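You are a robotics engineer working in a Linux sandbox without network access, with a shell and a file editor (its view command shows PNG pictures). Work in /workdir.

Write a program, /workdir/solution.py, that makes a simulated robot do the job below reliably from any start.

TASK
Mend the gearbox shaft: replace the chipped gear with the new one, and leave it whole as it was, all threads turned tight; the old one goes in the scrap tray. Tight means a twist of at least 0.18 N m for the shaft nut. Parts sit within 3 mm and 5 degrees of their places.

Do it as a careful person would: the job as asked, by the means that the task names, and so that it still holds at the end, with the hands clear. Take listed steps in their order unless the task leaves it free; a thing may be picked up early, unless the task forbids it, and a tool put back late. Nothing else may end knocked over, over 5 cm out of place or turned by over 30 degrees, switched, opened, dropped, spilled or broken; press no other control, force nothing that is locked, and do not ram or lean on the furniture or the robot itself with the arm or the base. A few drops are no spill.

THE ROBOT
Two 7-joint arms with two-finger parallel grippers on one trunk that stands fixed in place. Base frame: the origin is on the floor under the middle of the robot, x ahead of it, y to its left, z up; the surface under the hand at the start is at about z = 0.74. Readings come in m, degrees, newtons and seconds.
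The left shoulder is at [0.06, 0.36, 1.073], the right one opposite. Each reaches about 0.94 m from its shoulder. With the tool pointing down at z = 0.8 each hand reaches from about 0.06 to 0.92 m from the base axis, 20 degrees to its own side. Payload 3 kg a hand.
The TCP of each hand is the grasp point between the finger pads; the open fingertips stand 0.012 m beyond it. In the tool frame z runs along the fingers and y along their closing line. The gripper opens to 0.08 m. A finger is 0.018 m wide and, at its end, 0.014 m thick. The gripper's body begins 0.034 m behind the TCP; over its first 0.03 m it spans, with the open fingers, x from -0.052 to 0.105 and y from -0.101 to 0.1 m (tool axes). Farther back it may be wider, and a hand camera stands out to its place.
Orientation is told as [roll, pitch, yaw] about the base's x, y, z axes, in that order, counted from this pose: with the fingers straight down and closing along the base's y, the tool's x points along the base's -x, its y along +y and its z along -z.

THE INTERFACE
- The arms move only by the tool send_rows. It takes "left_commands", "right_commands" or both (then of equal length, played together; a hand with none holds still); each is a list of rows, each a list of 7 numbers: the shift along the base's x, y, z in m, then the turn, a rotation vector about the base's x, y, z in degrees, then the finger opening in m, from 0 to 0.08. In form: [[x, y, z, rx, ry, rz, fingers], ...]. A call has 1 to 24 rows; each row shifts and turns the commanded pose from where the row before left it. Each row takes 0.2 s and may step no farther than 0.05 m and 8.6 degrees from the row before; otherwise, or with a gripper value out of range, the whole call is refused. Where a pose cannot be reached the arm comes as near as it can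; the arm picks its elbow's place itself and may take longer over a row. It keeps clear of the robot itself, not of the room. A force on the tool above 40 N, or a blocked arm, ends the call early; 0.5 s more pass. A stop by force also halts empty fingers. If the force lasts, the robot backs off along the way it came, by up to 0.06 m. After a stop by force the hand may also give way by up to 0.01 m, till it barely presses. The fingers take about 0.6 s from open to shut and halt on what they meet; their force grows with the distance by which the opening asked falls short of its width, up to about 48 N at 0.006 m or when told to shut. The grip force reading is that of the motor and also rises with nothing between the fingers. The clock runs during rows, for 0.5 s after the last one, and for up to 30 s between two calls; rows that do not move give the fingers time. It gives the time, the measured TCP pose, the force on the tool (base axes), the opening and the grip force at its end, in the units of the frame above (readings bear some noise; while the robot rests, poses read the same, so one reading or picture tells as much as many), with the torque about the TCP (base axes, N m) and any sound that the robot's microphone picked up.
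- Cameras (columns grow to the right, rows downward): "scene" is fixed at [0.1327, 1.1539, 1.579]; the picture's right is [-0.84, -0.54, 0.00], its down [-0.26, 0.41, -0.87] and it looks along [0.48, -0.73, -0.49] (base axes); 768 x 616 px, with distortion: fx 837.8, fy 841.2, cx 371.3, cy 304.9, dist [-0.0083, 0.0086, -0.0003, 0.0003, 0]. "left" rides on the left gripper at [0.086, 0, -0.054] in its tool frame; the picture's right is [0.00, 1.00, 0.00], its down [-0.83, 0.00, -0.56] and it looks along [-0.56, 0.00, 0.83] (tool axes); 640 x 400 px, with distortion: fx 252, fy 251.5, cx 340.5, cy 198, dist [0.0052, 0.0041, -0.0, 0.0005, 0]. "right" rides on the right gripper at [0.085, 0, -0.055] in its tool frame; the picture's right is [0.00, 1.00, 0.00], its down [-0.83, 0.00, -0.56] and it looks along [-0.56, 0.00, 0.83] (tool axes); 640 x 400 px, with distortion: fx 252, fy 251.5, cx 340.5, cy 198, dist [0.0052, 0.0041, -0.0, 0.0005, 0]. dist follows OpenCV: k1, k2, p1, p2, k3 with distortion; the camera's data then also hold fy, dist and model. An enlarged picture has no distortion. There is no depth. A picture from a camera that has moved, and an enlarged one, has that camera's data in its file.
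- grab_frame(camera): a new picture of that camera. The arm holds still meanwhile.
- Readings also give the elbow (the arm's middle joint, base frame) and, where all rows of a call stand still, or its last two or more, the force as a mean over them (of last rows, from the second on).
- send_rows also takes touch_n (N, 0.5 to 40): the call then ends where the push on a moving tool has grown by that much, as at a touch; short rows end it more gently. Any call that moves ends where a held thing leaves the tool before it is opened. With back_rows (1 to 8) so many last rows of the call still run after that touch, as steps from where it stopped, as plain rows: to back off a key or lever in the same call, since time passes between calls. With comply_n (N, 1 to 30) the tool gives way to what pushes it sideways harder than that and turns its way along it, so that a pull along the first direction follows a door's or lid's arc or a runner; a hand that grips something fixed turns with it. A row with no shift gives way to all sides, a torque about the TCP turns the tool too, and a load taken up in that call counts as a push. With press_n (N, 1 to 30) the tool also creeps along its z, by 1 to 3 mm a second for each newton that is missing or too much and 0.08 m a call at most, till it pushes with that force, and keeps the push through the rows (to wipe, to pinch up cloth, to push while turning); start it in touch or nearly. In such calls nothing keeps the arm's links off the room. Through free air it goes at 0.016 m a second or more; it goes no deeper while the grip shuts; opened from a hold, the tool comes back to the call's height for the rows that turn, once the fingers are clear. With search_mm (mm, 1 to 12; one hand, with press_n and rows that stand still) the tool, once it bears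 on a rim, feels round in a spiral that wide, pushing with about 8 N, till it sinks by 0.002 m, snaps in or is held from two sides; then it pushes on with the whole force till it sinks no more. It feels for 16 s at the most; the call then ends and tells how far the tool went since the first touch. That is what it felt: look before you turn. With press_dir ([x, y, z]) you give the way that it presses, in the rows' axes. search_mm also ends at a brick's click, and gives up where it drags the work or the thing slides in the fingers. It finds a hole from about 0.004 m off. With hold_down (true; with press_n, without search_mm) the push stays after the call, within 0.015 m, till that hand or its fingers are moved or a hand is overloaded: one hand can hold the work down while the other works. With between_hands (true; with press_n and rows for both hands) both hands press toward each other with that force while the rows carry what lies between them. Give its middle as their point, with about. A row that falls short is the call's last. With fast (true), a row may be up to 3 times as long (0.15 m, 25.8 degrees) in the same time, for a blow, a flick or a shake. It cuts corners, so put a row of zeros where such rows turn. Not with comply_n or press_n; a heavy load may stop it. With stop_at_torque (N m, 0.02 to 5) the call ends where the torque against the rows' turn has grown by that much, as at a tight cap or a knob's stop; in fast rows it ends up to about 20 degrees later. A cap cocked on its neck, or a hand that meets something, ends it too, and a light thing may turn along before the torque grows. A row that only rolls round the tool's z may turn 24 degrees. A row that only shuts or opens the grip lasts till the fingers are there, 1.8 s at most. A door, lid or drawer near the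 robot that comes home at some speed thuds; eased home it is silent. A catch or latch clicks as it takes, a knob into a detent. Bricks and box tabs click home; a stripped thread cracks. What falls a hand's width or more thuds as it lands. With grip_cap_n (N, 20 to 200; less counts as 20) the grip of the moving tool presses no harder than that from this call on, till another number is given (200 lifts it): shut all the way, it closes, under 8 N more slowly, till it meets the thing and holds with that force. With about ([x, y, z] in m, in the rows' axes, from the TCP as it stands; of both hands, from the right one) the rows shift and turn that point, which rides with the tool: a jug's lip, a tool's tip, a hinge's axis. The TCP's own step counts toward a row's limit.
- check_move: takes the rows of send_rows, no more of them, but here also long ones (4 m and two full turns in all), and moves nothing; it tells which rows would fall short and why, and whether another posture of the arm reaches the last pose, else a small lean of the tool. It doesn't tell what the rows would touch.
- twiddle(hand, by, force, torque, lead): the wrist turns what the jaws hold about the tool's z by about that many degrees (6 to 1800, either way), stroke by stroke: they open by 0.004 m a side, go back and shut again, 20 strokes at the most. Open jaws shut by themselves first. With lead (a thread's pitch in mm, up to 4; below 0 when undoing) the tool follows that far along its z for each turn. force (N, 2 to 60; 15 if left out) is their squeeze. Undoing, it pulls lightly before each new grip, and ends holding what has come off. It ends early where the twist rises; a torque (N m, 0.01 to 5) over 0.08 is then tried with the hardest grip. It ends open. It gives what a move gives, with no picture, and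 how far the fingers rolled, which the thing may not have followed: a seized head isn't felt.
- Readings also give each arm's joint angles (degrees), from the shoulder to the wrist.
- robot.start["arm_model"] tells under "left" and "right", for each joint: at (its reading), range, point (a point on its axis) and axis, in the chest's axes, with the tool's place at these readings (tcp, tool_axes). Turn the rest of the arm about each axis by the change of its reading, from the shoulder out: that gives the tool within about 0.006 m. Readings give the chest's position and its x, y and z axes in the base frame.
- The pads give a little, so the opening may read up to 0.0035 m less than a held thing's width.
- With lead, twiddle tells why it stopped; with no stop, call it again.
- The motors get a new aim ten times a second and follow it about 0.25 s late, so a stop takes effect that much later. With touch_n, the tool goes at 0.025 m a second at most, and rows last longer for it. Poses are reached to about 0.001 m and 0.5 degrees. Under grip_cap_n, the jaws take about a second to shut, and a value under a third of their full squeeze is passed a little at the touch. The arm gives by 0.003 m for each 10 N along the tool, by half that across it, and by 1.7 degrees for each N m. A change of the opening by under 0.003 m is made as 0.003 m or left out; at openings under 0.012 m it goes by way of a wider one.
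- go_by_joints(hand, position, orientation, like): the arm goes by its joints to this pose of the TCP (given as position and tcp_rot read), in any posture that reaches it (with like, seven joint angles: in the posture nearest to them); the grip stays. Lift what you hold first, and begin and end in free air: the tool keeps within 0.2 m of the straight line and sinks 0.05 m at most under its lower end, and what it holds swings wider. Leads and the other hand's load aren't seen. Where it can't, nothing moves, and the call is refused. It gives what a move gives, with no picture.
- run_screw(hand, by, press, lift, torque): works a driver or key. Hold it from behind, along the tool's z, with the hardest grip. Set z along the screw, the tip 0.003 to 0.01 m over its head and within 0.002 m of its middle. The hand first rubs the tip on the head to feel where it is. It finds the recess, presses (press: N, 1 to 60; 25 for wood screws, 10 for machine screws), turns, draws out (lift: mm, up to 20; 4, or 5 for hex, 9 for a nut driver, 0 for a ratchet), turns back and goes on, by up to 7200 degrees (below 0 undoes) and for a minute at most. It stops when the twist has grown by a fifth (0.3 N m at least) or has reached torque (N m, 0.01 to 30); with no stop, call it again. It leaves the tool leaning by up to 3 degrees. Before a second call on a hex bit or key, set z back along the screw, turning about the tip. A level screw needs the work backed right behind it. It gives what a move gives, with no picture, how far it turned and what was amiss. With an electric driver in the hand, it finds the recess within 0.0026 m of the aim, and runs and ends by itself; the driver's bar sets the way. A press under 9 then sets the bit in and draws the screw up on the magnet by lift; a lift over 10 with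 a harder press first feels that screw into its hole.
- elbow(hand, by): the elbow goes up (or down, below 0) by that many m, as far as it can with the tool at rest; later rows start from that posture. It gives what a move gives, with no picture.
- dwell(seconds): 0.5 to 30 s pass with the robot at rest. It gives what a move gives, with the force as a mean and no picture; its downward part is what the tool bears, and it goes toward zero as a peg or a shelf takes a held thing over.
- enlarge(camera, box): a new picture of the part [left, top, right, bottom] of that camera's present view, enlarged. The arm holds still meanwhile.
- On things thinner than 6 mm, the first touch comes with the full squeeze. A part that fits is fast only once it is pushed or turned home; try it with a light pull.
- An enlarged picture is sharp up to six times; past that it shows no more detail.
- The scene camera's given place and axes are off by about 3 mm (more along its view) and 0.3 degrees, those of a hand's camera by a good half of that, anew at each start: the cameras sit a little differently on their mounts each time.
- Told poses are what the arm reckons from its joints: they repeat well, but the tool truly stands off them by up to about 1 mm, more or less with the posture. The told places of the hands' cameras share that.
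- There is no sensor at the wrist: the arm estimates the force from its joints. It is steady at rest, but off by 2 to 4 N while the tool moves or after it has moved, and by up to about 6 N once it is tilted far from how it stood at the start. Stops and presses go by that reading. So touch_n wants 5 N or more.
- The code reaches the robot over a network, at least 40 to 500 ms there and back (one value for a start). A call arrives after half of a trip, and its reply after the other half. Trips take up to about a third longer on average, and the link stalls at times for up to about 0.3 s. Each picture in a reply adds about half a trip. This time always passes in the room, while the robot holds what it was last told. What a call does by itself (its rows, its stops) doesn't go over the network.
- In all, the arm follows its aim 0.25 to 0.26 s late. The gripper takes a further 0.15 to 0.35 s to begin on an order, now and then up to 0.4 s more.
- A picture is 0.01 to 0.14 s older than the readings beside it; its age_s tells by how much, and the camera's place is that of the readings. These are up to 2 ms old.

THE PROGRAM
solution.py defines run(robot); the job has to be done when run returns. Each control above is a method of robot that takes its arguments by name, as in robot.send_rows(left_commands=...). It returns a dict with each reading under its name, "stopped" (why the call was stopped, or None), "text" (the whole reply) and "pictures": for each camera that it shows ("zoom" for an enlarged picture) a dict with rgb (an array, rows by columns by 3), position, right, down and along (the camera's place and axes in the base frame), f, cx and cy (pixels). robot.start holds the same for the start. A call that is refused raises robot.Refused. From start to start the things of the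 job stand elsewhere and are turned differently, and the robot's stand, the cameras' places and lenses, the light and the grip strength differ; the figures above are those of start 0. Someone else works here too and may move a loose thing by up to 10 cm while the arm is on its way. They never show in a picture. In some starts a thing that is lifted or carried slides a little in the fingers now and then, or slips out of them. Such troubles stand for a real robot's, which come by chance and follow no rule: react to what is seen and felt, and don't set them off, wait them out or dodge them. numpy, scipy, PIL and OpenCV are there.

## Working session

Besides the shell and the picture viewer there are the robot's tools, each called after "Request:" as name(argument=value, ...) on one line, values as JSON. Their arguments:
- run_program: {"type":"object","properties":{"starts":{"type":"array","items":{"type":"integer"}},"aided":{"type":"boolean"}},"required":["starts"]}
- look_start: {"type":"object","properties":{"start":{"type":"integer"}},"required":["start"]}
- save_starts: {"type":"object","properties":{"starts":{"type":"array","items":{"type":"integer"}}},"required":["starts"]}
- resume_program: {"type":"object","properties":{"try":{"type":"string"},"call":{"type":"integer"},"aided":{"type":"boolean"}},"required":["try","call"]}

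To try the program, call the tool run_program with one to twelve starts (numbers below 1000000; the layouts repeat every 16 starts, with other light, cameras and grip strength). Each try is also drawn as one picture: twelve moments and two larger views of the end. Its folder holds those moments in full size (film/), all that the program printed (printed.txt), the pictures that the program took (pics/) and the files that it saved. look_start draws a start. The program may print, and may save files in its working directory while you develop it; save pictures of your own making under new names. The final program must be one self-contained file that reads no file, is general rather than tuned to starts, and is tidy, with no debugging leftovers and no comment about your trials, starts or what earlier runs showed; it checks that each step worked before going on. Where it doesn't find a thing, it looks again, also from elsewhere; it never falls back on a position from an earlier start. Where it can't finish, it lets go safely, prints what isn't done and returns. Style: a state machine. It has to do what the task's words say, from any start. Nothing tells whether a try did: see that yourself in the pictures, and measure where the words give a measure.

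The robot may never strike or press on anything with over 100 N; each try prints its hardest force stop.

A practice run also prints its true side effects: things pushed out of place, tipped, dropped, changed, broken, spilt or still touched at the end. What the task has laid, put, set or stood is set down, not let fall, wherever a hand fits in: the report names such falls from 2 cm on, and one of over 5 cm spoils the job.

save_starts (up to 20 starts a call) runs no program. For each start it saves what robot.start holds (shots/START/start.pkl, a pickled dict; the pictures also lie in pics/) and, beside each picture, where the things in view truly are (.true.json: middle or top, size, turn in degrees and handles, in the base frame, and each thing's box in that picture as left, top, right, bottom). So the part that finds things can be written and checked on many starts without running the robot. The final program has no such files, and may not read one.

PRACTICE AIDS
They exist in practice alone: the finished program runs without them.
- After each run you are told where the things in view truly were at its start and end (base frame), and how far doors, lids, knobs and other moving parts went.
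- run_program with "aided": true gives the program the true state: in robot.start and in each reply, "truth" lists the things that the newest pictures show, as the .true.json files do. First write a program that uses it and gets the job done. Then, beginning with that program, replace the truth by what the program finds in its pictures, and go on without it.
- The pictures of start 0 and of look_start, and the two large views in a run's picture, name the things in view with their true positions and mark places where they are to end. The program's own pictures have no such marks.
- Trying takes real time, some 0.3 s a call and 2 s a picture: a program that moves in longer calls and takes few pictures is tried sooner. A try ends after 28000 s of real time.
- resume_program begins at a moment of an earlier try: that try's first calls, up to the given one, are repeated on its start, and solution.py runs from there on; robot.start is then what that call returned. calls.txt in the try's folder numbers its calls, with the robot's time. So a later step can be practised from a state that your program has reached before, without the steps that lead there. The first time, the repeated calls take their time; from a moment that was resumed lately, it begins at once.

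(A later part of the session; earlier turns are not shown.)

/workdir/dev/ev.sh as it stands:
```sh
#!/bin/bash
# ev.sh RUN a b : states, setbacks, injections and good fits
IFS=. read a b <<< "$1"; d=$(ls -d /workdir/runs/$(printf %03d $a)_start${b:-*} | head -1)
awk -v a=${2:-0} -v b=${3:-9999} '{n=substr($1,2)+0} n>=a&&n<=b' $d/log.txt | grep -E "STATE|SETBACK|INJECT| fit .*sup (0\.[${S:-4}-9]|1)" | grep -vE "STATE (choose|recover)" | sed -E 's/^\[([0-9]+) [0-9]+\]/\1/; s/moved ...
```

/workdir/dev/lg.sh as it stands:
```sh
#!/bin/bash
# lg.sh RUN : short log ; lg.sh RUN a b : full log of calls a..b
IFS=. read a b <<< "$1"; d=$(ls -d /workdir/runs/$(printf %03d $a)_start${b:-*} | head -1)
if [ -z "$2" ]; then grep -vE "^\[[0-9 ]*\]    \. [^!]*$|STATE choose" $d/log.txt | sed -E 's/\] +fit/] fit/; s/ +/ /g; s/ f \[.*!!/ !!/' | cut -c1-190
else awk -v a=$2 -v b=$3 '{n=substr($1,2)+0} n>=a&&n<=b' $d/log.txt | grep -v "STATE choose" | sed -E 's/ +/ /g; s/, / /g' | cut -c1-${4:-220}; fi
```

Request:
run_program(starts=[42013,42014,42015,42016,42017,42018,42019,42020,42021,42022,42025,42026])

```text
start 42013: the program ran to its end; ended at 736 s after 363 calls; force stops 2, the hardest at 44 N; side effects: none; picture: runs/040_start42013/film.png
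truly, at the start (base frame, m): large gear middle [0.77, 0.17, 0.778], turned -90.0 degrees; synchro hub middle [0.77, 0.17, 0.795], turned -90.0 degrees; brass synchro ring middle [0.77, 0.17, 0.805], turned -90.0 degrees; new gear middle [0.864, 0.095, 0.751], turned 8.0 degrees; black spacer middle [0.77, 0.17, 0.831], turned -90.0 degrees; small gear middle [0.77, 0.17, 0.849], turned -90.0 degrees; synchro hub middle [0.77, 0.17, 0.866], turned -90.0 degrees; ball bearing middle [0.77, 0.17, 0.88], turned -90.0 degrees; shaft nut middle [0.77, 0.17, 0.895], turned -90.0 degrees; chipped gear middle [0.77, 0.17, 0.813], turned -90.0 degrees; scrap tray top [0.82, -0.13, 0.744], turned -90.0 degrees
truly, at the end (base frame, m): large gear middle [0.77, 0.17, 0.778], turned -90.0 degrees; synchro hub middle [0.77, 0.17, 0.795], turned -90.0 degrees; brass synchro ring middle [0.77, 0.17, 0.805], turned -90.0 degrees; new gear middle [0.77, 0.17, 0.813], turned -26.0 degrees; black spacer middle [0.77, 0.17, 0.831], turned -86.0 degrees; small gear middle [0.77, 0.17, 0.849], turned -84.0 degrees; brass synchro ring middle [0.77, 0.17, 0.856], turned -84.0 degrees; synchro hub middle [0.77, 0.17, 0.866], turned -90.0 degrees; ball bearing middle [0.77, 0.17, 0.88], turned -81.0 degrees; shaft nut middle [0.77, 0.17, 0.895], turned 168.0 degrees; chipped gear middle [0.821, -0.131, 0.755], turned -138.0 degrees; scrap tray top [0.82, -0.13, 0.744], turned -90.0 degrees; leaflet middle [0.923, 0.467, 0.873], turned -78.0 degrees; top left locker door middle [0.804, -0.651, 1.357], turned to 0.0 degrees (shut 0.0, open 105.0)
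truly, parts that move: top left locker door turns from 0 (shut) to 105 (open) degrees: 0 at the start, 0 to 0 on the way, 0 at the end
unscrew: the shaft nut is not in the fingers
unscrew: the nut does not turn
pull_off: the synchro hub is not in the fingers
Done
calls 363 sim 736 real 634

start 42014: the program ran to its end; ended at 631 s after 295 calls; force stops 0; side effects: none; picture: runs/040_start42014/film.png
truly, at the start (base frame, m): large gear middle [0.82, 0.12, 0.778], turned -90.0 degrees; synchro hub middle [0.82, 0.12, 0.795], turned -90.0 degrees; brass synchro ring middle [0.82, 0.12, 0.805], turned -90.0 degrees; new gear middle [0.682, -0.118, 0.751], turned 41.0 degrees; black spacer middle [0.82, 0.12, 0.831], turned -90.0 degrees; small gear middle [0.82, 0.12, 0.849], turned -90.0 degrees; synchro hub middle [0.82, 0.12, 0.866], turned -90.0 degrees; ball bearing middle [0.82, 0.12, 0.88], turned -90.0 degrees; shaft nut middle [0.82, 0.12, 0.895], turned -90.0 degrees; chipped gear middle [0.82, 0.12, 0.813], turned -90.0 degrees; scrap tray top [0.825, -0.081, 0.744], turned -96.0 degrees
truly, at the end (base frame, m): large gear middle [0.82, 0.12, 0.778], turned -90.0 degrees; synchro hub middle [0.82, 0.12, 0.795], turned -90.0 degrees; brass synchro ring middle [0.82, 0.12, 0.805], turned -90.0 degrees; new gear middle [0.82, 0.12, 0.813], turned 64.0 degrees; black spacer middle [0.82, 0.12, 0.831], turned -86.0 degrees; small gear middle [0.82, 0.12, 0.849], turned -65.0 degrees; brass synchro ring middle [0.82, 0.12, 0.856], turned -65.0 degrees; synchro hub middle [0.82, 0.12, 0.866], turned -90.0 degrees; ball bearing middle [0.82, 0.12, 0.88], turned -83.0 degrees; shaft nut middle [0.82, 0.12, 0.895], turned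 -73.0 degrees; chipped gear middle [0.826, -0.082, 0.755], turned -116.0 degrees; scrap tray top [0.825, -0.081, 0.744], turned -96.0 degrees; top left locker door middle [0.854, -0.701, 1.357], turned to 0.0 degrees (shut 0.0, open 105.0); leaflet middle [1.04, 0.349, 0.873], turned -98.0 degrees
truly, parts that move: top left locker door turns from 0 (shut) to 105 (open) degrees: 0 at the start, 0 to 0 on the way, 0 at the end
Done
calls 295 sim 631 real 550

start 42015: the program ran to its end; ended at 712 s after 334 calls; force stops 0; side effects: none; picture: runs/040_start42015/film.png
truly, at the start (base frame, m): large gear middle [0.77, 0.17, 0.778], turned -90.0 degrees; synchro hub middle [0.77, 0.17, 0.795], turned -90.0 degrees; brass synchro ring middle [0.77, 0.17, 0.805], turned -90.0 degrees; new gear middle [0.825, 0.054, 0.751], turned -41.0 degrees; black spacer middle [0.77, 0.17, 0.831], turned -90.0 degrees; small gear middle [0.77, 0.17, 0.849], turned -90.0 degrees; brass synchro ring middle [0.77, 0.17, 0.856], turned -90.0 degrees; synchro hub middle [0.77, 0.17, 0.866], turned -90.0 degrees; ball bearing middle [0.77, 0.17, 0.88], turned -90.0 degrees; shaft nut middle [0.77, 0.17, 0.895], turned -90.0 degrees; chipped gear middle [0.77, 0.17, 0.813], turned -90.0 degrees; scrap tray top [0.82, -0.13, 0.744], turned -90.0 degrees
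truly, at the end (base frame, m): large gear middle [0.77, 0.17, 0.778], turned -90.0 degrees; synchro hub middle [0.77, 0.17, 0.795], turned -90.0 degrees; brass synchro ring middle [0.77, 0.17, 0.805], turned -90.0 degrees; new gear middle [0.77, 0.17, 0.813], turned -56.0 degrees; black spacer middle [0.77, 0.17, 0.831], turned -85.0 degrees; small gear middle [0.77, 0.17, 0.849], turned -65.0 degrees; brass synchro ring middle [0.77, 0.17, 0.856], turned -65.0 degrees; synchro hub middle [0.77, 0.17, 0.866], turned -90.0 degrees; ball bearing middle [0.77, 0.17, 0.88], turned -80.0 degrees; shaft nut middle [0.77, 0.17, 0.895], turned -70.0 degrees; chipped gear middle [0.822, -0.132, 0.755], turned -134.0 degrees; scrap tray top [0.82, -0.13, 0.744], turned -90.0 degrees; leaflet middle [0.986, 0.333, 0.873], turned -87.0 degrees
pull_off: the chipped gear is not in the fingers
slide_on: the new gear is not in the fingers
Done
calls 334 sim 712 real 614

start 42016: the program ran to its end; ended at 595 s after 302 calls; force stops 0; side effects: none; picture: runs/040_start42016/film.png
truly, at the start (base frame, m): large gear middle [0.77, 0.17, 0.778], turned -90.0 degrees; brass synchro ring middle [0.77, 0.17, 0.785], turned -90.0 degrees; synchro hub middle [0.77, 0.17, 0.795], turned -90.0 degrees; brass synchro ring middle [0.77, 0.17, 0.805], turned -90.0 degrees; new gear middle [0.766, 0.011, 0.751], turned -121.0 degrees; black spacer middle [0.77, 0.17, 0.831], turned -90.0 degrees; small gear middle [0.77, 0.17, 0.849], turned -90.0 degrees; brass synchro ring middle [0.77, 0.17, 0.856], turned -90.0 degrees; synchro hub middle [0.77, 0.17, 0.866], turned -90.0 degrees; ball bearing middle [0.77, 0.17, 0.88], turned -90.0 degrees; shaft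 nut middle [0.77, 0.17, 0.895], turned -90.0 degrees; chipped gear middle [0.77, 0.17, 0.813], turned -90.0 degrees; scrap tray top [0.82, -0.13, 0.744], turned -90.0 degrees
truly, at the end (base frame, m): large gear middle [0.77, 0.17, 0.778], turned -90.0 degrees; brass synchro ring middle [0.77, 0.17, 0.785], turned -90.0 degrees; synchro hub middle [0.77, 0.17, 0.795], turned -90.0 degrees; brass synchro ring middle [0.77, 0.17, 0.805], turned -90.0 degrees; new gear middle [0.77, 0.17, 0.813], turned -85.0 degrees; black spacer middle [0.77, 0.17, 0.831], turned -84.0 degrees; small gear middle [0.77, 0.17, 0.849], turned -84.0 degrees; brass synchro ring middle [0.77, 0.17, 0.856], turned -84.0 degrees; synchro hub middle [0.77, 0.17, 0.866], turned -90.0 degrees; ball bearing middle [0.77, 0.17, 0.88], turned -82.0 degrees; shaft nut middle [0.77, 0.17, 0.895], turned -70.0 degrees; chipped gear middle [0.82, -0.133, 0.755], turned -147.0 degrees; scrap tray top [0.82, -0.13, 0.744], turned -90.0 degrees; leaflet middle [0.95, 0.354, 0.873], turned -92.0 degrees
Done
calls 302 sim 595 real 546

start 42017: the program ran to its end; ended at 599 s after 331 calls; force stops 0; side effects: none; picture: runs/040_start42017/film.png
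truly, at the start (base frame, m): large gear middle [0.77, 0.17, 0.778], turned -90.0 degrees; synchro hub middle [0.77, 0.17, 0.795], turned -90.0 degrees; brass synchro ring middle [0.77, 0.17, 0.805], turned -90.0 degrees; new gear middle [0.767, 0.023, 0.751], turned -68.0 degrees; black spacer middle [0.77, 0.17, 0.831], turned -90.0 degrees; small gear middle [0.77, 0.17, 0.849], turned -90.0 degrees; brass synchro ring middle [0.77, 0.17, 0.856], turned -90.0 degrees; synchro hub middle [0.77, 0.17, 0.866], turned -90.0 degrees; ball bearing middle [0.77, 0.17, 0.88], turned -90.0 degrees; shaft nut middle [0.77, 0.17, 0.895], turned -90.0 degrees; chipped gear middle [0.77, 0.17, 0.813], turned -90.0 degrees; scrap tray top [0.82, -0.13, 0.744], turned -90.0 degrees; scrap tray middle [0.82, -0.13, 0.755], turned -90.0 degrees
truly, at the end (base frame, m): large gear middle [0.77, 0.17, 0.778], turned -90.0 degrees; synchro hub middle [0.77, 0.17, 0.795], turned -90.0 degrees; brass synchro ring middle [0.77, 0.17, 0.805], turned -90.0 degrees; new gear middle [0.77, 0.17, 0.813], turned -56.0 degrees; black spacer middle [0.77, 0.17, 0.831], turned -85.0 degrees; small gear middle [0.77, 0.17, 0.849], turned -31.0 degrees; brass synchro ring middle [0.77, 0.17, 0.856], turned -32.0 degrees; synchro hub middle [0.77, 0.17, 0.866], turned -91.0 degrees; ball bearing middle [0.77, 0.17, 0.88], turned -81.0 degrees; shaft nut middle [0.77, 0.17, 0.895], turned -70.0 degrees; chipped gear middle [0.822, -0.129, 0.755], turned -136.0 degrees; scrap tray top [0.82, -0.13, 0.744], turned -90.0 degrees; top left locker door middle [0.804, -0.651, 1.357], turned to 0.0 degrees (shut 0.0, open 105.0); leaflet middle [0.977, 0.503, 0.873], turned -80.0 degrees
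truly, parts that move: top left locker door turns from 0 (shut) to 105 (open) degrees: 0 at the start, 0 to 0 on the way, 0 at the end
Done
calls 331 sim 599 real 552

start 42018: the program ran to its end; ended at 599 s after 309 calls; force stops 0; side effects: none; picture: runs/040_start42018/film.png
truly, at the start (base frame, m): large gear middle [0.77, 0.17, 0.778], turned -90.0 degrees; brass synchro ring middle [0.77, 0.17, 0.785], turned -90.0 degrees; synchro hub middle [0.77, 0.17, 0.795], turned -90.0 degrees; brass synchro ring middle [0.77, 0.17, 0.805], turned -90.0 degrees; new gear middle [0.628, 0.014, 0.751], turned -79.0 degrees; black spacer middle [0.77, 0.17, 0.831], turned -90.0 degrees; small gear middle [0.77, 0.17, 0.849], turned -90.0 degrees; brass synchro ring middle [0.77, 0.17, 0.856], turned -90.0 degrees; synchro hub middle [0.77, 0.17, 0.866], turned -90.0 degrees; ball bearing middle [0.77, 0.17, 0.88], turned -90.0 degrees; shaft nut middle [0.77, 0.17, 0.895], turned -90.0 degrees; chipped gear middle [0.77, 0.17, 0.813], turned -90.0 degrees; scrap tray top [0.82, -0.13, 0.744], turned -90.0 degrees
truly, at the end (base frame, m): large gear middle [0.77, 0.17, 0.778], turned -90.0 degrees; brass synchro ring middle [0.77, 0.17, 0.785], turned -90.0 degrees; synchro hub middle [0.77, 0.17, 0.795], turned -90.0 degrees; brass synchro ring middle [0.77, 0.17, 0.805], turned -90.0 degrees; new gear middle [0.77, 0.17, 0.813], turned -56.0 degrees; black spacer middle [0.77, 0.17, 0.831], turned -85.0 degrees; small gear middle [0.77, 0.17, 0.849], turned -35.0 degrees; brass synchro ring middle [0.771, 0.169, 0.856], turned -35.0 degrees; synchro hub middle [0.77, 0.17, 0.866], turned -90.0 degrees; ball bearing middle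 [0.77, 0.17, 0.88], turned -141.0 degrees; shaft nut middle [0.77, 0.17, 0.895], turned -70.0 degrees; chipped gear middle [0.821, -0.131, 0.755], turned -147.0 degrees; scrap tray top [0.82, -0.13, 0.744], turned -90.0 degrees; leaflet middle [0.925, 0.465, 0.873], turned -109.0 degrees; top left locker door middle [0.804, -0.651, 1.357], turned to 0.0 degrees (shut 0.0, open 105.0)
truly, parts that move: top left locker door turns from 0 (shut) to 105 (open) degrees: 0 at the start, 0 to 0 on the way, 0 at the end
park: the ball bearing is not in the fingers
Done
calls 309 sim 599 real 537

start 42019: the program ran to its end; ended at 706 s after 340 calls; force stops 0; side effects: none; picture: runs/040_start42019/film.png
truly, at the start (base frame, m): large gear middle [0.77, 0.17, 0.778], turned -90.0 degrees; synchro hub middle [0.77, 0.17, 0.795], turned -90.0 degrees; brass synchro ring middle [0.77, 0.17, 0.805], turned -90.0 degrees; new gear middle [0.875, 0.119, 0.751], turned -6.0 degrees; black spacer middle [0.77, 0.17, 0.831], turned -90.0 degrees; small gear middle [0.77, 0.17, 0.849], turned -90.0 degrees; synchro hub middle [0.77, 0.17, 0.866], turned -90.0 degrees; ball bearing middle [0.77, 0.17, 0.88], turned -90.0 degrees; shaft nut middle [0.77, 0.17, 0.895], turned -90.0 degrees; chipped gear middle [0.77, 0.17, 0.813], turned -90.0 degrees; scrap tray top [0.82, -0.13, 0.744], turned -90.0 degrees; scrap tray middle [0.82, -0.13, 0.755], turned -90.0 degrees
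truly, at the end (base frame, m): large gear middle [0.77, 0.17, 0.778], turned -90.0 degrees; synchro hub middle [0.77, 0.17, 0.795], turned -90.0 degrees; brass synchro ring middle [0.77, 0.17, 0.805], turned -90.0 degrees; new gear middle [0.904, 0.194, 0.751], turned -25.0 degrees; black spacer middle [0.621, 0.175, 0.747], turned -93.0 degrees; small gear middle [0.665, 0.281, 0.751], turned -82.0 degrees; brass synchro ring middle [0.665, 0.281, 0.758], turned -82.0 degrees; synchro hub middle [0.755, 0.49, 0.749], turned -65.0 degrees; ball bearing middle [0.679, 0.385, 0.747], turned -67.0 degrees; shaft nut middle [0.83, 0.415, 0.746], turned 70.0 degrees; chipped gear middle [0.82, -0.129, 0.755], turned -144.0 degrees; scrap tray top [0.82, -0.13, 0.744], turned -90.0 degrees; top left locker door middle [0.804, -0.651, 1.357], turned to 0.0 degrees (shut 0.0, open 105.0); leaflet middle [1.021, 0.469, 0.873], turned -99.0 degrees
truly, parts that move: top left locker door turns from 0 (shut) to 105 (open) degrees: 0 at the start, 0 to 0 on the way, 0 at the end
drag: the new gear is not where it was
fetch: the new gear is out of reach
fetch: the new gear is out of reach
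fetch: the new gear is out of reach
fetch: the new gear is out of reach
fetch: the new gear is out of reach
fetch: the new gear is out of reach
fetch: the new gear is out of reach
Not done: the shaft nut is not in its place; the ball bearing is not in its place; the synchro hub is not in its place; the small gear is not in its place; the spacer is not in its place; the new gear is not in its place; the nut has not been tightened
calls 340 sim 706 real 617

start 42020: the program ran to its end; ended at 610 s after 316 calls; force stops 0; side effects: none; picture: runs/040_start42020/film.png
truly, at the start (base frame, m): large gear middle [0.77, 0.17, 0.778], turned -90.0 degrees; brass synchro ring middle [0.77, 0.17, 0.785], turned -90.0 degrees; synchro hub middle [0.77, 0.17, 0.795], turned -90.0 degrees; brass synchro ring middle [0.77, 0.17, 0.805], turned -90.0 degrees; new gear middle [0.68, -0.079, 0.751], turned -157.0 degrees; black spacer middle [0.77, 0.17, 0.831], turned -90.0 degrees; small gear middle [0.77, 0.17, 0.849], turned -90.0 degrees; brass synchro ring middle [0.77, 0.17, 0.856], turned -90.0 degrees; synchro hub middle [0.77, 0.17, 0.866], turned -90.0 degrees; ball bearing middle [0.77, 0.17, 0.88], turned -90.0 degrees; shaft nut middle [0.77, 0.17, 0.895], turned -90.0 degrees; chipped gear middle [0.77, 0.17, 0.813], turned -90.0 degrees; scrap tray top [0.82, -0.13, 0.744], turned -90.0 degrees; scrap tray middle [0.82, -0.13, 0.755], turned -90.0 degrees
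truly, at the end (base frame, m): large gear middle [0.77, 0.17, 0.778], turned -90.0 degrees; brass synchro ring middle [0.77, 0.17, 0.785], turned -90.0 degrees; synchro hub middle [0.77, 0.17, 0.795], turned -90.0 degrees; brass synchro ring middle [0.77, 0.17, 0.805], turned -90.0 degrees; new gear middle [0.77, 0.17, 0.813], turned -132.0 degrees; black spacer middle [0.77, 0.17, 0.831], turned -86.0 degrees; small gear middle [0.77, 0.17, 0.849], turned -45.0 degrees; brass synchro ring middle [0.77, 0.17, 0.856], turned -45.0 degrees; synchro hub middle [0.77, 0.17, 0.866], turned -90.0 degrees; ball bearing middle [0.77, 0.17, 0.88], turned -80.0 degrees; shaft nut middle [0.77, 0.17, 0.895], turned -70.0 degrees; chipped gear middle [0.822, -0.132, 0.755], turned -135.0 degrees; scrap tray top [0.82, -0.13, 0.744], turned -90.0 degrees; top left locker door middle [0.804, -0.651, 1.357], turned to 0.0 degrees (shut 0.0, open 105.0); leaflet middle [0.983, 0.445, 0.873], turned -74.0 degrees
truly, parts that move: top left locker door turns from 0 (shut) to 105 (open) degrees: 0 at the start, 0 to 0 on the way, 0 at the end
Done
calls 316 sim 610 real 532

start 42021: the program ran to its end; ended at 705 s after 314 calls; force stops 0; side effects: none; picture: runs/040_start42021/film.png
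truly, at the start (base frame, m): large gear middle [0.77, 0.17, 0.778], turned -90.0 degrees; brass synchro ring middle [0.77, 0.17, 0.785], turned -90.0 degrees; synchro hub middle [0.77, 0.17, 0.795], turned -90.0 degrees; brass synchro ring middle [0.77, 0.17, 0.805], turned -90.0 degrees; new gear middle [0.882, 0.073, 0.751], turned -108.0 degrees; black spacer middle [0.77, 0.17, 0.831], turned -90.0 degrees; small gear middle [0.77, 0.17, 0.849], turned -90.0 degrees; brass synchro ring middle [0.77, 0.17, 0.856], turned -90.0 degrees; synchro hub middle [0.77, 0.17, 0.866], turned -90.0 degrees; ball bearing middle [0.77, 0.17, 0.88], turned -90.0 degrees; shaft nut middle [0.77, 0.17, 0.895], turned -90.0 degrees; chipped gear middle [0.77, 0.17, 0.813], turned -90.0 degrees; scrap tray top [0.82, -0.13, 0.744], turned -90.0 degrees; scrap tray middle [0.82, -0.13, 0.755], turned -90.0 degrees
truly, at the end (base frame, m): large gear middle [0.77, 0.17, 0.778], turned -90.0 degrees; brass synchro ring middle [0.77, 0.17, 0.785], turned -90.0 degrees; synchro hub middle [0.77, 0.17, 0.795], turned -90.0 degrees; brass synchro ring middle [0.77, 0.17, 0.805], turned -90.0 degrees; new gear middle [0.77, 0.17, 0.813], turned -86.0 degrees; black spacer middle [0.77, 0.17, 0.831], turned -85.0 degrees; small gear middle [0.77, 0.17, 0.849], turned -80.0 degrees; brass synchro ring middle [0.77, 0.17, 0.856], turned -82.0 degrees; synchro hub middle [0.77, 0.17, 0.866], turned -90.0 degrees; ball bearing middle [0.77, 0.17, 0.88], turned -81.0 degrees; shaft nut middle [0.77, 0.17, 0.895], turned 110.0 degrees; chipped gear middle [0.821, -0.131, 0.755], turned -138.0 degrees; scrap tray top [0.82, -0.13, 0.744], turned -90.0 degrees; top left locker door middle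 [0.804, -0.651, 1.357], turned to 0.0 degrees (shut 0.0, open 105.0); leaflet middle [0.97, 0.503, 0.873], turned -102.0 degrees
truly, parts that move: top left locker door turns from 0 (shut) to 105 (open) degrees: 0 at the start, 0 to 0 on the way, 0 at the end
park: the shaft nut is not in the fingers
Done
calls 314 sim 704 real 597

start 42022: the program ran to its end; ended at 606 s after 305 calls; force stops 0; side effects: none; picture: runs/040_start42022/film.png
truly, at the start (base frame, m): large gear middle [0.77, 0.17, 0.778], turned -90.0 degrees; brass synchro ring middle [0.77, 0.17, 0.785], turned -90.0 degrees; synchro hub middle [0.77, 0.17, 0.795], turned -90.0 degrees; brass synchro ring middle [0.77, 0.17, 0.805], turned -90.0 degrees; new gear middle [0.621, 0.06, 0.751], turned -43.0 degrees; black spacer middle [0.77, 0.17, 0.831], turned -90.0 degrees; small gear middle [0.77, 0.17, 0.849], turned -90.0 degrees; brass synchro ring middle [0.77, 0.17, 0.856], turned -90.0 degrees; synchro hub middle [0.77, 0.17, 0.866], turned -90.0 degrees; ball bearing middle [0.77, 0.17, 0.88], turned -90.0 degrees; shaft nut middle [0.77, 0.17, 0.895], turned -90.0 degrees; chipped gear middle [0.77, 0.17, 0.813], turned -90.0 degrees; scrap tray top [0.82, -0.13, 0.744], turned -90.0 degrees
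truly, at the end (base frame, m): large gear middle [0.77, 0.17, 0.778], turned -90.0 degrees; brass synchro ring middle [0.77, 0.17, 0.785], turned -90.0 degrees; synchro hub middle [0.77, 0.17, 0.795], turned -90.0 degrees; brass synchro ring middle [0.77, 0.17, 0.805], turned -90.0 degrees; new gear middle [0.77, 0.17, 0.813], turned -25.0 degrees; black spacer middle [0.77, 0.17, 0.831], turned -84.0 degrees; small gear middle [0.77, 0.17, 0.849], turned -74.0 degrees; brass synchro ring middle [0.77, 0.17, 0.856], turned -74.0 degrees; synchro hub middle [0.77, 0.17, 0.866], turned -90.0 degrees; ball bearing middle [0.77, 0.17, 0.88], turned -90.0 degrees; shaft nut middle [0.77, 0.17, 0.895], turned -70.0 degrees; chipped gear middle [0.822, -0.133, 0.755], turned -128.0 degrees; scrap tray top [0.82, -0.13, 0.744], turned -90.0 degrees; leaflet middle [0.95, 0.448, 0.873], turned -90.0 degrees
Done
calls 305 sim 606 real 545

start 42025: the program ran to its end; ended at 586 s after 308 calls; force stops 0; side effects: none; picture: runs/040_start42025/film.png
truly, at the start (base frame, m): large gear middle [0.77, -0.03, 0.778], turned -90.0 degrees; brass synchro ring middle [0.77, -0.03, 0.785], turned -90.0 degrees; synchro hub middle [0.77, -0.03, 0.795], turned -90.0 degrees; brass synchro ring middle [0.77, -0.03, 0.805], turned -90.0 degrees; new gear middle [0.858, -0.064, 0.751], turned -120.0 degrees; black spacer middle [0.77, -0.03, 0.831], turned -90.0 degrees; small gear middle [0.77, -0.03, 0.849], turned -90.0 degrees; brass synchro ring middle [0.77, -0.03, 0.856], turned -90.0 degrees; synchro hub middle [0.77, -0.03, 0.866], turned -90.0 degrees; ball bearing middle [0.77, -0.03, 0.88], turned -90.0 degrees; shaft nut middle [0.77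, -0.03, 0.895], turned -90.0 degrees; chipped gear middle [0.77, -0.03, 0.813], turned -90.0 degrees; scrap tray top [0.655, -0.175, 0.744], turned -115.0 degrees; scrap tray middle [0.655, -0.175, 0.755], turned -115.0 degrees
truly, at the end (base frame, m): large gear middle [0.77, -0.03, 0.778], turned -90.0 degrees; brass synchro ring middle [0.77, -0.03, 0.785], turned -90.0 degrees; synchro hub middle [0.77, -0.03, 0.795], turned -90.0 degrees; brass synchro ring middle [0.77, -0.03, 0.805], turned -90.0 degrees; new gear middle [0.77, -0.03, 0.813], turned -120.0 degrees; black spacer middle [0.77, -0.03, 0.831], turned -84.0 degrees; small gear middle [0.77, -0.03, 0.849], turned -74.0 degrees; brass synchro ring middle [0.77, -0.03, 0.856], turned -74.0 degrees; synchro hub middle [0.77, -0.03, 0.866], turned -89.0 degrees; ball bearing middle [0.77, -0.03, 0.88], turned -90.0 degrees; shaft nut middle [0.77, -0.03, 0.895], turned -40.0 degrees; chipped gear middle [0.654, -0.177, 0.755], turned -102.0 degrees; scrap tray top [0.655, -0.175, 0.744], turned -115.0 degrees; leaflet middle [0.902, 0.291, 0.873], turned -95.0 degrees; scrap tray middle [0.655, -0.175, 0.755], turned -115.0 degrees
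Done
calls 308 sim 586 real 546

start 42026: the program ran to its end; ended at 561 s after 298 calls; force stops 0; side effects: none; picture: runs/040_start42026/film.png
truly, at the start (base frame, m): large gear middle [0.77, 0.17, 0.778], turned -90.0 degrees; synchro hub middle [0.77, 0.17, 0.795], turned -90.0 degrees; brass synchro ring middle [0.77, 0.17, 0.805], turned -90.0 degrees; new gear middle [0.665, 0.041, 0.751], turned -10.0 degrees; black spacer middle [0.77, 0.17, 0.831], turned -90.0 degrees; small gear middle [0.77, 0.17, 0.849], turned -90.0 degrees; synchro hub middle [0.77, 0.17, 0.866], turned -90.0 degrees; ball bearing middle [0.77, 0.17, 0.88], turned -90.0 degrees; shaft nut middle [0.77, 0.17, 0.895], turned -90.0 degrees; chipped gear middle [0.77, 0.17, 0.813], turned -90.0 degrees; scrap tray top [0.82, -0.13, 0.744], turned -90.0 degrees
truly, at the end (base frame, m): large gear middle [0.77, 0.17, 0.778], turned -90.0 degrees; synchro hub middle [0.77, 0.17, 0.795], turned -90.0 degrees; brass synchro ring middle [0.77, 0.17, 0.805], turned -90.0 degrees; new gear middle [0.77, 0.17, 0.813], turned 4.0 degrees; black spacer middle [0.77, 0.17, 0.831], turned -64.0 degrees; small gear middle [0.77, 0.17, 0.849], turned -85.0 degrees; brass synchro ring middle [0.77, 0.17, 0.856], turned -85.0 degrees; synchro hub middle [0.77, 0.17, 0.866], turned -90.0 degrees; ball bearing middle [0.77, 0.17, 0.88], turned -80.0 degrees; shaft nut middle [0.77, 0.17, 0.895], turned -70.0 degrees; chipped gear middle [0.82, -0.131, 0.755], turned -126.0 degrees; scrap tray top [0.82, -0.13, 0.744], turned -90.0 degrees; leaflet middle [0.911, 0.539, 0.873], turned -92.0 degrees
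truly, parts that move: top left locker door turns from 0 (shut) to 105 (open) degrees: 0 at the start, 0 to 0 on the way, 0 at the end
Done
calls 298 sim 560 real 510
```

```bash
cd /workdir && S=1 dev/ev.sh 40.42019 0 400 | awk '{k=$1" "$2" "$3; if(k!=p)print; p=k}' | cut -c1-100 | awk '$1<40 || $1>175' | head -90
```

```text
0 survey 
9 fit #3 [0.7702 0.1723 0.8843] sup 1.00/1.00 
15 sight 
18 fit #7 [0.7709 0.168 0.8868] sup 0.62/0.62 
20 fit #8 [0.7685 0.1687 0.8867] sup 0.64/0.64 
22 fit #9 [0.7691 0.1712 0.8872] sup 0.62/0.62 
24 fit #10 [0.7691 0.1714 0.8866] sup 0.93/0.93 
24 search new gear
26 fit #11 [0.8748 0.1205 0.7655] sup 0.56/0.46 
27 fit #12 [0.8751 0.1201 0.7596] sup 0.94/0.93 
27 unscrew shaft nut
29 fit #13 [0.77 0.1699 0.9018] sup 0.93/0.84 
178 fit #31 [0.8665 0.1928 0.7626] sup 0.55/0.46 
184 search new gear
186 fit #32 [0.8847 0.2004 0.7643] sup 0.54/0.45 
187 fit #33 [0.8848 0.2002 0.7602] sup 0.93/0.91 
187 fetch new gear
187 drag new gear
190 fit #34 [0.8843 0.1983 0.7618] sup 0.92/0.86 
195 search new gear
197 fit #35 [0.8938 0.1999 0.7646] sup 0.48/0.36 
198 fit #36 [0.8941 0.1995 0.7599] sup 0.93/0.91 
198 fetch new gear
198 drag new gear
201 fit #37 [0.8937 0.1983 0.7623] sup 0.55/0.48 
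203 fit #38 [0.8934 0.1983 0.7605] sup 0.90/0.89 
210 search new gear
212 fit #39 [0.9021 0.1997 0.7638] sup 0.60/0.52 
213 fit #40 [0.9025 0.1995 0.7599] sup 0.92/0.91 
213 fetch new gear
213 drag new gear
216 fit #41 [0.9022 0.198 0.7617] sup 0.49/0.41 
221 search new gear
223 fit #42 [0.898 0.2055 0.764 ] sup 0.59/0.43 
224 fit #43 [0.8983 0.2051 0.7599] sup 0.93/0.91 
224 fetch new gear
224 drag new gear
227 fit #44 [0.8975 0.2034 0.7615] sup 0.79/0.70 
232 search new gear
234 fit #45 [0.8997 0.1972 0.7649] sup 0.63/0.50 
235 fit #46 [0.9001 0.1967 0.7598] sup 0.92/0.89 
235 fetch new gear
235 drag new gear
238 fit #47 [0.8997 0.1949 0.7617] sup 0.87/0.84 
242 search new gear
244 fit #48 [0.8973 0.2039 0.7652] sup 0.62/0.41 
245 fit #49 [0.8977 0.2036 0.76 ] sup 0.92/0.91 
245 fetch new gear
245 drag new gear
248 fit #50 [0.8974 0.2018 0.7618] sup 0.78/0.73 
253 search new gear
255 fit #51 [0.8929 0.2095 0.7629] sup 0.52/0.32 
256 fit #52 [0.8929 0.2091 0.7601] sup 0.92/0.91 
256 fetch new gear
256 drag new gear
259 fit #53 [0.8926 0.2075 0.7614] sup 0.73/0.61 
264 search new gear
266 fit #54 [0.8989 0.2046 0.764 ] sup 0.53/0.32 
267 fit #55 [0.8991 0.2043 0.7598] sup 0.92/0.91 
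267 fetch new gear
267 drag new gear
270 fit #56 [0.8988 0.2024 0.7615] sup 0.76/0.66 
275 search new gear
277 fit #57 [0.8982 0.1977 0.7627] sup 0.59/0.41 
278 fit #58 [0.8986 0.1972 0.76 ] sup 0.93/0.93 
278 fetch new gear
278 drag new gear
281 fit #59 [0.8982 0.1953 0.7618] sup 0.88/0.84 
285 search new gear
287 fit #60 [0.9001 0.19 0.765 ] sup 0.59/0.41 
288 fit #61 [0.9006 0.1897 0.7596] sup 0.93/0.91 
288 fetch new gear
288 drag new gear
291 fit #62 [0.9003 0.188 0.7616] sup 0.88/0.84 
296 search new gear
298 fit #63 [0.9017 0.1959 0.7631] sup 0.55/0.46 
299 fit #64 [0.9018 0.1957 0.76 ] sup 0.92/0.91 
299 fetch new gear
299 drag new gear
302 fit #65 [0.9013 0.1937 0.7616] sup 0.72/0.62 
307 search new gear
309 fit #66 [0.8993 0.2019 0.7643] sup 0.52/0.36 
310 fit #67 [0.8998 0.2017 0.76 ] sup 0.92/0.91 
310 fetch new gear
310 drag new gear
313 fit #68 [0.8994 0.1999 0.7617] sup 0.73/0.64 
318 search new gear
320 fit #69 [0.904 0.1952 0.7652] sup 0.57/0.39 
321 fit #70 [0.9046 0.195 0.7598] sup 0.93/0.91 
321 fetch new gear
```

```bash
cd /workdir && grep -n -E "SETBACK|limit at" runs/040_start42013/log.txt | cut -c1-150
```

```text
87:[77 152] SETBACK the shaft nut is not in the fingers
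109:[94 182]    . l 11 d [0. 0. 1.] 240.0 p [0.779  0.1933 0.9129] f [1.3, 0.9, -1.7] tz -0.07 o 0.0 34.8 q [ 10  44   4  77  -4  59 -84] !! stopped i
110:[94 182] SETBACK the nut does not turn
167:[137 268] SETBACK the synchro hub is not in the fingers
169:[138 270]    . l 24 d [   0.     0.  -117.8] 0.0 p [0.7665 0.1704 0.9186] f [-0.4, 2.1, -0.1] tz -0.2 o 0.0 31.0 q [ 12  34   4 101 -72  26 -84] !
```

```bash
cd /workdir && dev/lg.sh 40.42013 68 102 215; dev/lg.sh 40.42013 132 150 215 | grep -v "fit #"
```

```text
[68 134] . l 12 d [ 0. -0. -0.4] -240.0 p [0.7711 0.1712 0.9103] f [0.0 0.1 -0.8] tz -0.01 o 0.0464 0.1 q [ 3 44 16 78 -13 60 -159]
[69 136] . l 1 d [0. 0. 0.] 0.0 p [0.7706 0.1705 0.9109] f [-0.4 0.6 0.0] tz -0.03 o 0.0293 45.2 q [ 4 44 16 78 -12 60 -158]
[70 139] . l 11 d [0. 0. 1.] 240.0 p [0.7701 0.1699 0.9114] f [-4.1 -0.6 -1.1] tz 0.08 o 0.0293 45.5 q [ 34 47 -26 77 22 61 65]
[71 140] . l 1 d [0. 0. 4.1] 0.0 p [0.7701 0.1699 0.9114] f [-2.6 -1.7 -8.6] tz 0.11 o 0.0293 44.9 q [ 34 46 -26 77 22 61 65]
[72 141] . l 2 d [ 0. 0. -4.] 0.0 p [0.771 0.1706 0.9125] f [-0.5 0.3 -0.9] tz 0.04 o 0.0464 0.1 q [ 34 46 -26 77 22 61 65]
[73 144] . l 12 d [ 0. -0. -0.1] -240.0 p [0.7706 0.1711 0.9115] f [-0.3 0.4 -1.1] tz 0.09 o 0.0464 0.0 q [ 5 44 14 78 -11 59 -160]
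[74 146] . l 1 d [0. 0. 0.] 0.0 p [0.7703 0.1704 0.9117] f [-0.4 0.6 -1.1] tz 0.09 o 0.0293 45.3 q [ 5 44 14 78 -11 59 -159]
[75 149] . l 11 d [0. 0. 1.] 240.0 p [0.7702 0.1707 0.9127] f [0.6 -0.7 -0.4] tz -0.04 o 0.0293 45.3 q [ 34 46 -26 78 21 61 65]
[76 150] . l 1 d [0. 0. 4.4] 0.0 p [0.77 0.1703 0.9166] f [-1.6 -0.6 -2.7] tz 0.04 o 0.0293 44.8 q [ 34 46 -26 77 21 62 65]
[77 152] . l 3 d [ 0. 0. 13.3] 0.0 p [0.7703 0.1702 0.9309] f [-0.7 -0.7 -1.9] tz 0.01 o 0.0194 0.0 q [ 34 45 -26 77 20 63 65] !! stopped in row 3 (left hand): the held thing left the tool; the commanded pose is now
[77 152] SETBACK the shaft nut is not in the fingers
[77 152] STATE recover shaft nut
[78 153] . l 24 d [ 0. -0. -117.9] 0.0 p [0.7702 0.1697 0.9227] f [-1.2 0.5 0.5] tz 0.05 o 0.0 30.7 q [ 33 45 -26 77 21 62 65] !! stopped in row 4 (left hand): the force on the tool changed by as much as was asked; 
[79 154] . l 24 d [ 0. 0. -119.1] 0.0 p [0.7701 0.1697 0.9227] f [-0.9 0.3 1.4] tz 0.05 o 0.0 30.4 q [ 33 45 -26 77 20 62 65] !! stopped in row 3 (left hand): the force on the tool changed by as much as was asked; t
[80 156] . l 2 d [0. 0. 0.] 0.0 p [0.7701 0.1697 0.9227] f [-0.7 0.0 0.8] tz 0.05 o 0.0505 0.1 q [ 33 45 -26 77 20 62 65]
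[81 157] . l 2 d [ 0. 0. 17.3] 0.0 p [0.7701 0.1699 0.9404] f [-0.4 0.7 -3.1] tz -0.03 o 0.0505 0.0 q [ 33 44 -26 77 20 64 66]
[81 157] STATE search shaft nut
[82 163] . l 23 d [0. 0. 0.] -160.0 p [0.771 0.1701 0.9396] f [-0.1 0.4 -1.6] tz 0.01 o 0.0505 0.0 q [ 14 41 1 77 -1 62 -84]
[83 166] . l 11 d [-3.5 -0.7 0. ] -60.0 p [0.7666 0.1691 0.9399] f [-0.1 4.5 -1.0] tz -0.15 o 0.0223 0.0 q [ 28 32 -15 103 -57 20 -92]
[84 168] . l 14 d [ 0. 0. -41.] 0.0 p [0.7671 0.1686 0.9256] f [0.0 3.5 -0.5] tz -0.01 o 0.0223 0.0 q [ 29 34 -15 103 -58 19 -90] !! stopped in row 8 (left hand): the force on the tool changed by as much as was aske
[85 169] . l 9 d [ 0. 0. -26.6] 0.0 p [0.767 0.1687 0.9256] f [1.3 3.3 -1.4] tz 0.03 o 0.0223 0.0 q [ 29 34 -15 103 -58 19 -90] !! stopped in row 3 (left hand): the force on the tool changed by as much as was asked;
[86 170] . l 1 d [ 0. 0. 14.4] 0.0 p [0.7668 0.1683 0.9396] f [0.8 3.8 -0.9] tz -0.16 o 0.0223 0.0 q [ 28 32 -14 103 -57 20 -92]
[86 170] STATE unscrew shaft nut
[87 172] . l 1 d [-17.3 -5.8 0. ] 0.0 p [0.7499 0.1637 0.9401] f [0.4 3.0 -2.1] tz -0.15 o 0.0798 0.1 q [ 30 30 -15 106 -60 20 -88]
[88 172] fit #14 shaft nut [0.7707 0.1706 0.9107] moved [0.3 0.2 0.1] yaw 30.2 lean 0.0 sup 0.86/0.71 
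[89 174] . l 7 d [20.7 7.5 0. ] -20.0 p [0.7706 0.1706 0.9401] f [-0.4 -0.5 -1.9] tz 0.07 o 0.0496 0.0 q [ 2 42 18 77 -14 62 -158]
[90 176] . l 2 d [0. 0. 0.] 0.0 p [0.7706 0.1706 0.9401] f [-0.1 0.6 -1.4] tz 0.12 o 0.0496 0.1 q [ 2 42 18 77 -14 62 -158]
[91 177] . l 1 d [0. 0. 0.] 0.0 p [0.7706 0.1705 0.9401] f [-0.3 0.5 -1.5] tz 0.12 o 0.0496 0.0 q [ 2 42 18 77 -14 62 -158]
[92 178] . l 6 d [ 0. 0. -27.6] 0.0 p [0.7707 0.1702 0.9123] f [-0.1 -0.2 -0.5] tz -0.05 o 0.0496 0.0 q [ 2 44 18 78 -15 60 -157]
[93 180] . l 1 d [0. 0. 0.] 0.0 p [0.7707 0.1704 0.9124] f [-0.6 0.7 -0.3] tz -0.07 o 0.0293 45.3 q [ 2 44 18 78 -15 60 -157]
[94 182] . l 11 d [0. 0. 1.] 240.0 p [0.779 0.1933 0.9129] f [1.3 0.9 -1.7] tz -0.07 o 0.0 34.8 q [ 10 44 4 77 -4 59 -84] !! stopped in row 6 (left hand): the force on the tool passed its limit at 44 N (the readings
[94 182] SETBACK the nut does not turn
[94 182] STATE recover shaft nut
[95 184] . l 2 d [0. 0. 0.] 0.0 p [0.7791 0.1934 0.9128] f [0.9 0.6 -2.2] tz -0.06 o 0.0496 0.1 q [ 10 44 4 77 -4 59 -84]
[96 185] . l 3 d [ 0. -0. 27.1] 0.0 p [0.7787 0.193 0.9404] f [0.8 1.1 -2.1] tz -0.04 o 0.0496 0.1 q [ 10 42 5 76 -4 62 -84]
[96 185] STATE search shaft nut
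[97 188] . l 11 d [-12.4 -24.3 0. ] -61.0 p [0.7667 0.169 0.9405] f [0.7 2.7 -0.8] tz -0.04 o 0.0215 0.1 q [ 24 32 -10 103 -61 22 -90]
[98 190] . l 14 d [ 0. 0. -41.] 0.0 p [0.7668 0.1689 0.9257] f [0.7 2.6 0.5] tz 0.01 o 0.0215 0.0 q [ 25 33 -11 102 -62 21 -88] !! stopped in row 8 (left hand): the force on the tool changed by as much as was asked;
[99 192] . l 9 d [ 0. 0. -26.7] 0.0 p [0.7668 0.169 0.9257] f [0.1 2.6 -0.2] tz -0.02 o 0.0215 0.2 q [ 25 33 -11 102 -62 21 -88] !! stopped in row 3 (left hand): the force on the tool changed by as much as was asked
[100 193] . l 1 d [-0. 0. 14.3] 0.0 p [0.7667 0.1694 0.9394] f [0.0 3.9 -0.7] tz -0.25 o 0.0215 0.1 q [ 24 32 -10 103 -61 22 -90]
[100 193] STATE unscrew shaft nut
[101 194] . l 1 d [-17.1 -6.1 0. ] 0.0 p [0.7496 0.1626 0.9401] f [0.8 3.6 -1.7] tz -0.2 o 0.0798 0.0 q [ 26 30 -11 106 -63 22 -87]
[102 194] fit #15 shaft nut [0.7706 0.1707 0.9108] moved [0.2 0.3 0.1] yaw 20.9 lean 0.0 sup 0.87/0.84 
[133 258] . l 1 d [16.9 6.2 0. ] 0.0 p [0.7667 0.169 0.9404] f [-0.1 2.4 -0.4] tz -0.17 o 0.08 0.2 q [ 11 32 6 102 -70 27 -87]
[134 259] . l 1 d [0. 0. 0.] 0.0 p [0.7666 0.1692 0.9401] f [0.2 3.0 -0.7] tz -0.2 o 0.08 0.1 q [ 11 31 6 102 -70 27 -86]
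[135 263] . l 14 d [ 0. 0. -65.1] 0.0 p [0.7668 0.1695 0.8752] f [-0.5 2.1 -0.1] tz -0.17 o 0.08 0.1 q [ 13 38 2 99 -77 24 -78]
[136 265] . l 1 d [0. 0. 0.] 0.0 p [0.7668 0.1693 0.8753] f [-0.5 2.2 0.1] tz -0.18 o 0.0586 45.1 q [ 13 38 2 99 -77 24 -78]
[137 268] . l 14 d [ 0. 0. 65.1] 0.0 p [0.7667 0.1698 0.9405] f [0.8 3.6 -2.1] tz -0.24 o 0.0383 0.1 q [ 11 32 6 102 -70 27 -86] !! stopped in row 14 (left hand): the held thing left the tool; the commanded pose is 
[137 268] SETBACK the synchro hub is not in the fingers
[137 268] STATE recover synchro hub
[138 270] . l 24 d [ 0. 0. -117.8] 0.0 p [0.7665 0.1704 0.9186] f [-0.4 2.1 -0.1] tz -0.2 o 0.0 31.0 q [ 12 34 4 101 -72 26 -84] !! stopped in row 6 (left hand): the force on the tool passed its limit at 40 N (the r
[139 272] . l 24 d [ 0. 0. -119.7] 0.0 p [0.7664 0.1706 0.9186] f [0.5 2.6 -1.0] tz -0.19 o 0.0 31.9 q [ 12 34 4 101 -72 26 -84] !! stopped in row 3 (left hand): the force on the tool changed by as much as was asked
[140 273] . l 2 d [0. 0. 0.] 0.0 p [0.7666 0.1706 0.9187] f [0.5 2.6 -0.9] tz -0.2 o 0.0792 0.1 q [ 12 34 4 101 -72 26 -84]
[141 275] . l 3 d [ 0. 0. 21.4] 0.0 p [0.7671 0.1705 0.9394] f [-0.6 3.0 -2.2] tz -0.34 o 0.0792 0.0 q [ 11 32 6 102 -70 27 -87]
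[141 275] STATE search synchro hub
[142 276] . l 1 d [ 0.2 -1.6 0. ] 0.0 p [0.7667 0.1688 0.9396] f [0.4 4.4 -2.3] tz -0.34 o 0.0284 0.1 q [ 11 32 6 102 -70 27 -86]
[143 281] . l 23 d [ 0. 0. -68.] 0.0 p [0.7673 0.1684 0.8906] f [-1.4 2.8 -0.4] tz -0.22 o 0.0284 0.0 q [ 13 37 3 100 -75 25 -80] !! stopped in row 19 (left hand): the force on the tool changed by as much as was ask
[144 282] . l 7 d [ 0. -0. -18.6] 0.0 p [0.7673 0.1684 0.8906] f [-1.9 3.1 -0.2] tz -0.22 o 0.0284 0.0 q [ 13 37 3 100 -75 25 -80] !! stopped in row 3 (left hand): the force on the tool changed by as much as was ask
[145 284] . l 4 d [ 0. -0. 49.4] 0.0 p [0.767 0.1685 0.9388] f [0.6 2.7 -1.7] tz -0.19 o 0.0284 0.0 q [ 11 32 5 102 -70 27 -86]
[145 284] STATE pull_off synchro hub
[146 285] . l 1 d [-0.7 0.6 0. ] 0.0 p [0.7661 0.1694 0.939 ] f [-0.1 3.2 -1.1] tz -0.23 o 0.0792 0.0 q [ 11 32 5 102 -70 27 -86]
[147 286] . l 1 d [0. 0. 0.] 0.0 p [0.7661 0.1694 0.939 ] f [-0.2 3.3 -1.0] tz -0.24 o 0.0792 0.0 q [ 11 32 5 102 -70 27 -86]
[148 290] . l 14 d [ 0. 0. -65.1] 0.0 p [0.7664 0.1692 0.8748] f [0.2 3.6 -0.4] tz -0.13 o 0.0792 0.0 q [ 14 38 2 99 -77 24 -78]
[149 292] . l 1 d [0. 0. 0.] 0.0 p [0.7664 0.1692 0.8746] f [0.2 3.5 -0.4] tz -0.13 o 0.0586 45.2 q [ 14 38 2 99 -77 24 -78]
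[150 295] . l 14 d [ 0. 0. 65.1] 0.0 p [0.7667 0.1692 0.9393] f [0.7 2.8 -4.5] tz -0.24 o 0.0586 45.1 q [ 11 32 5 102 -70 27 -87]
[150 295] STATE park synchro hub
```

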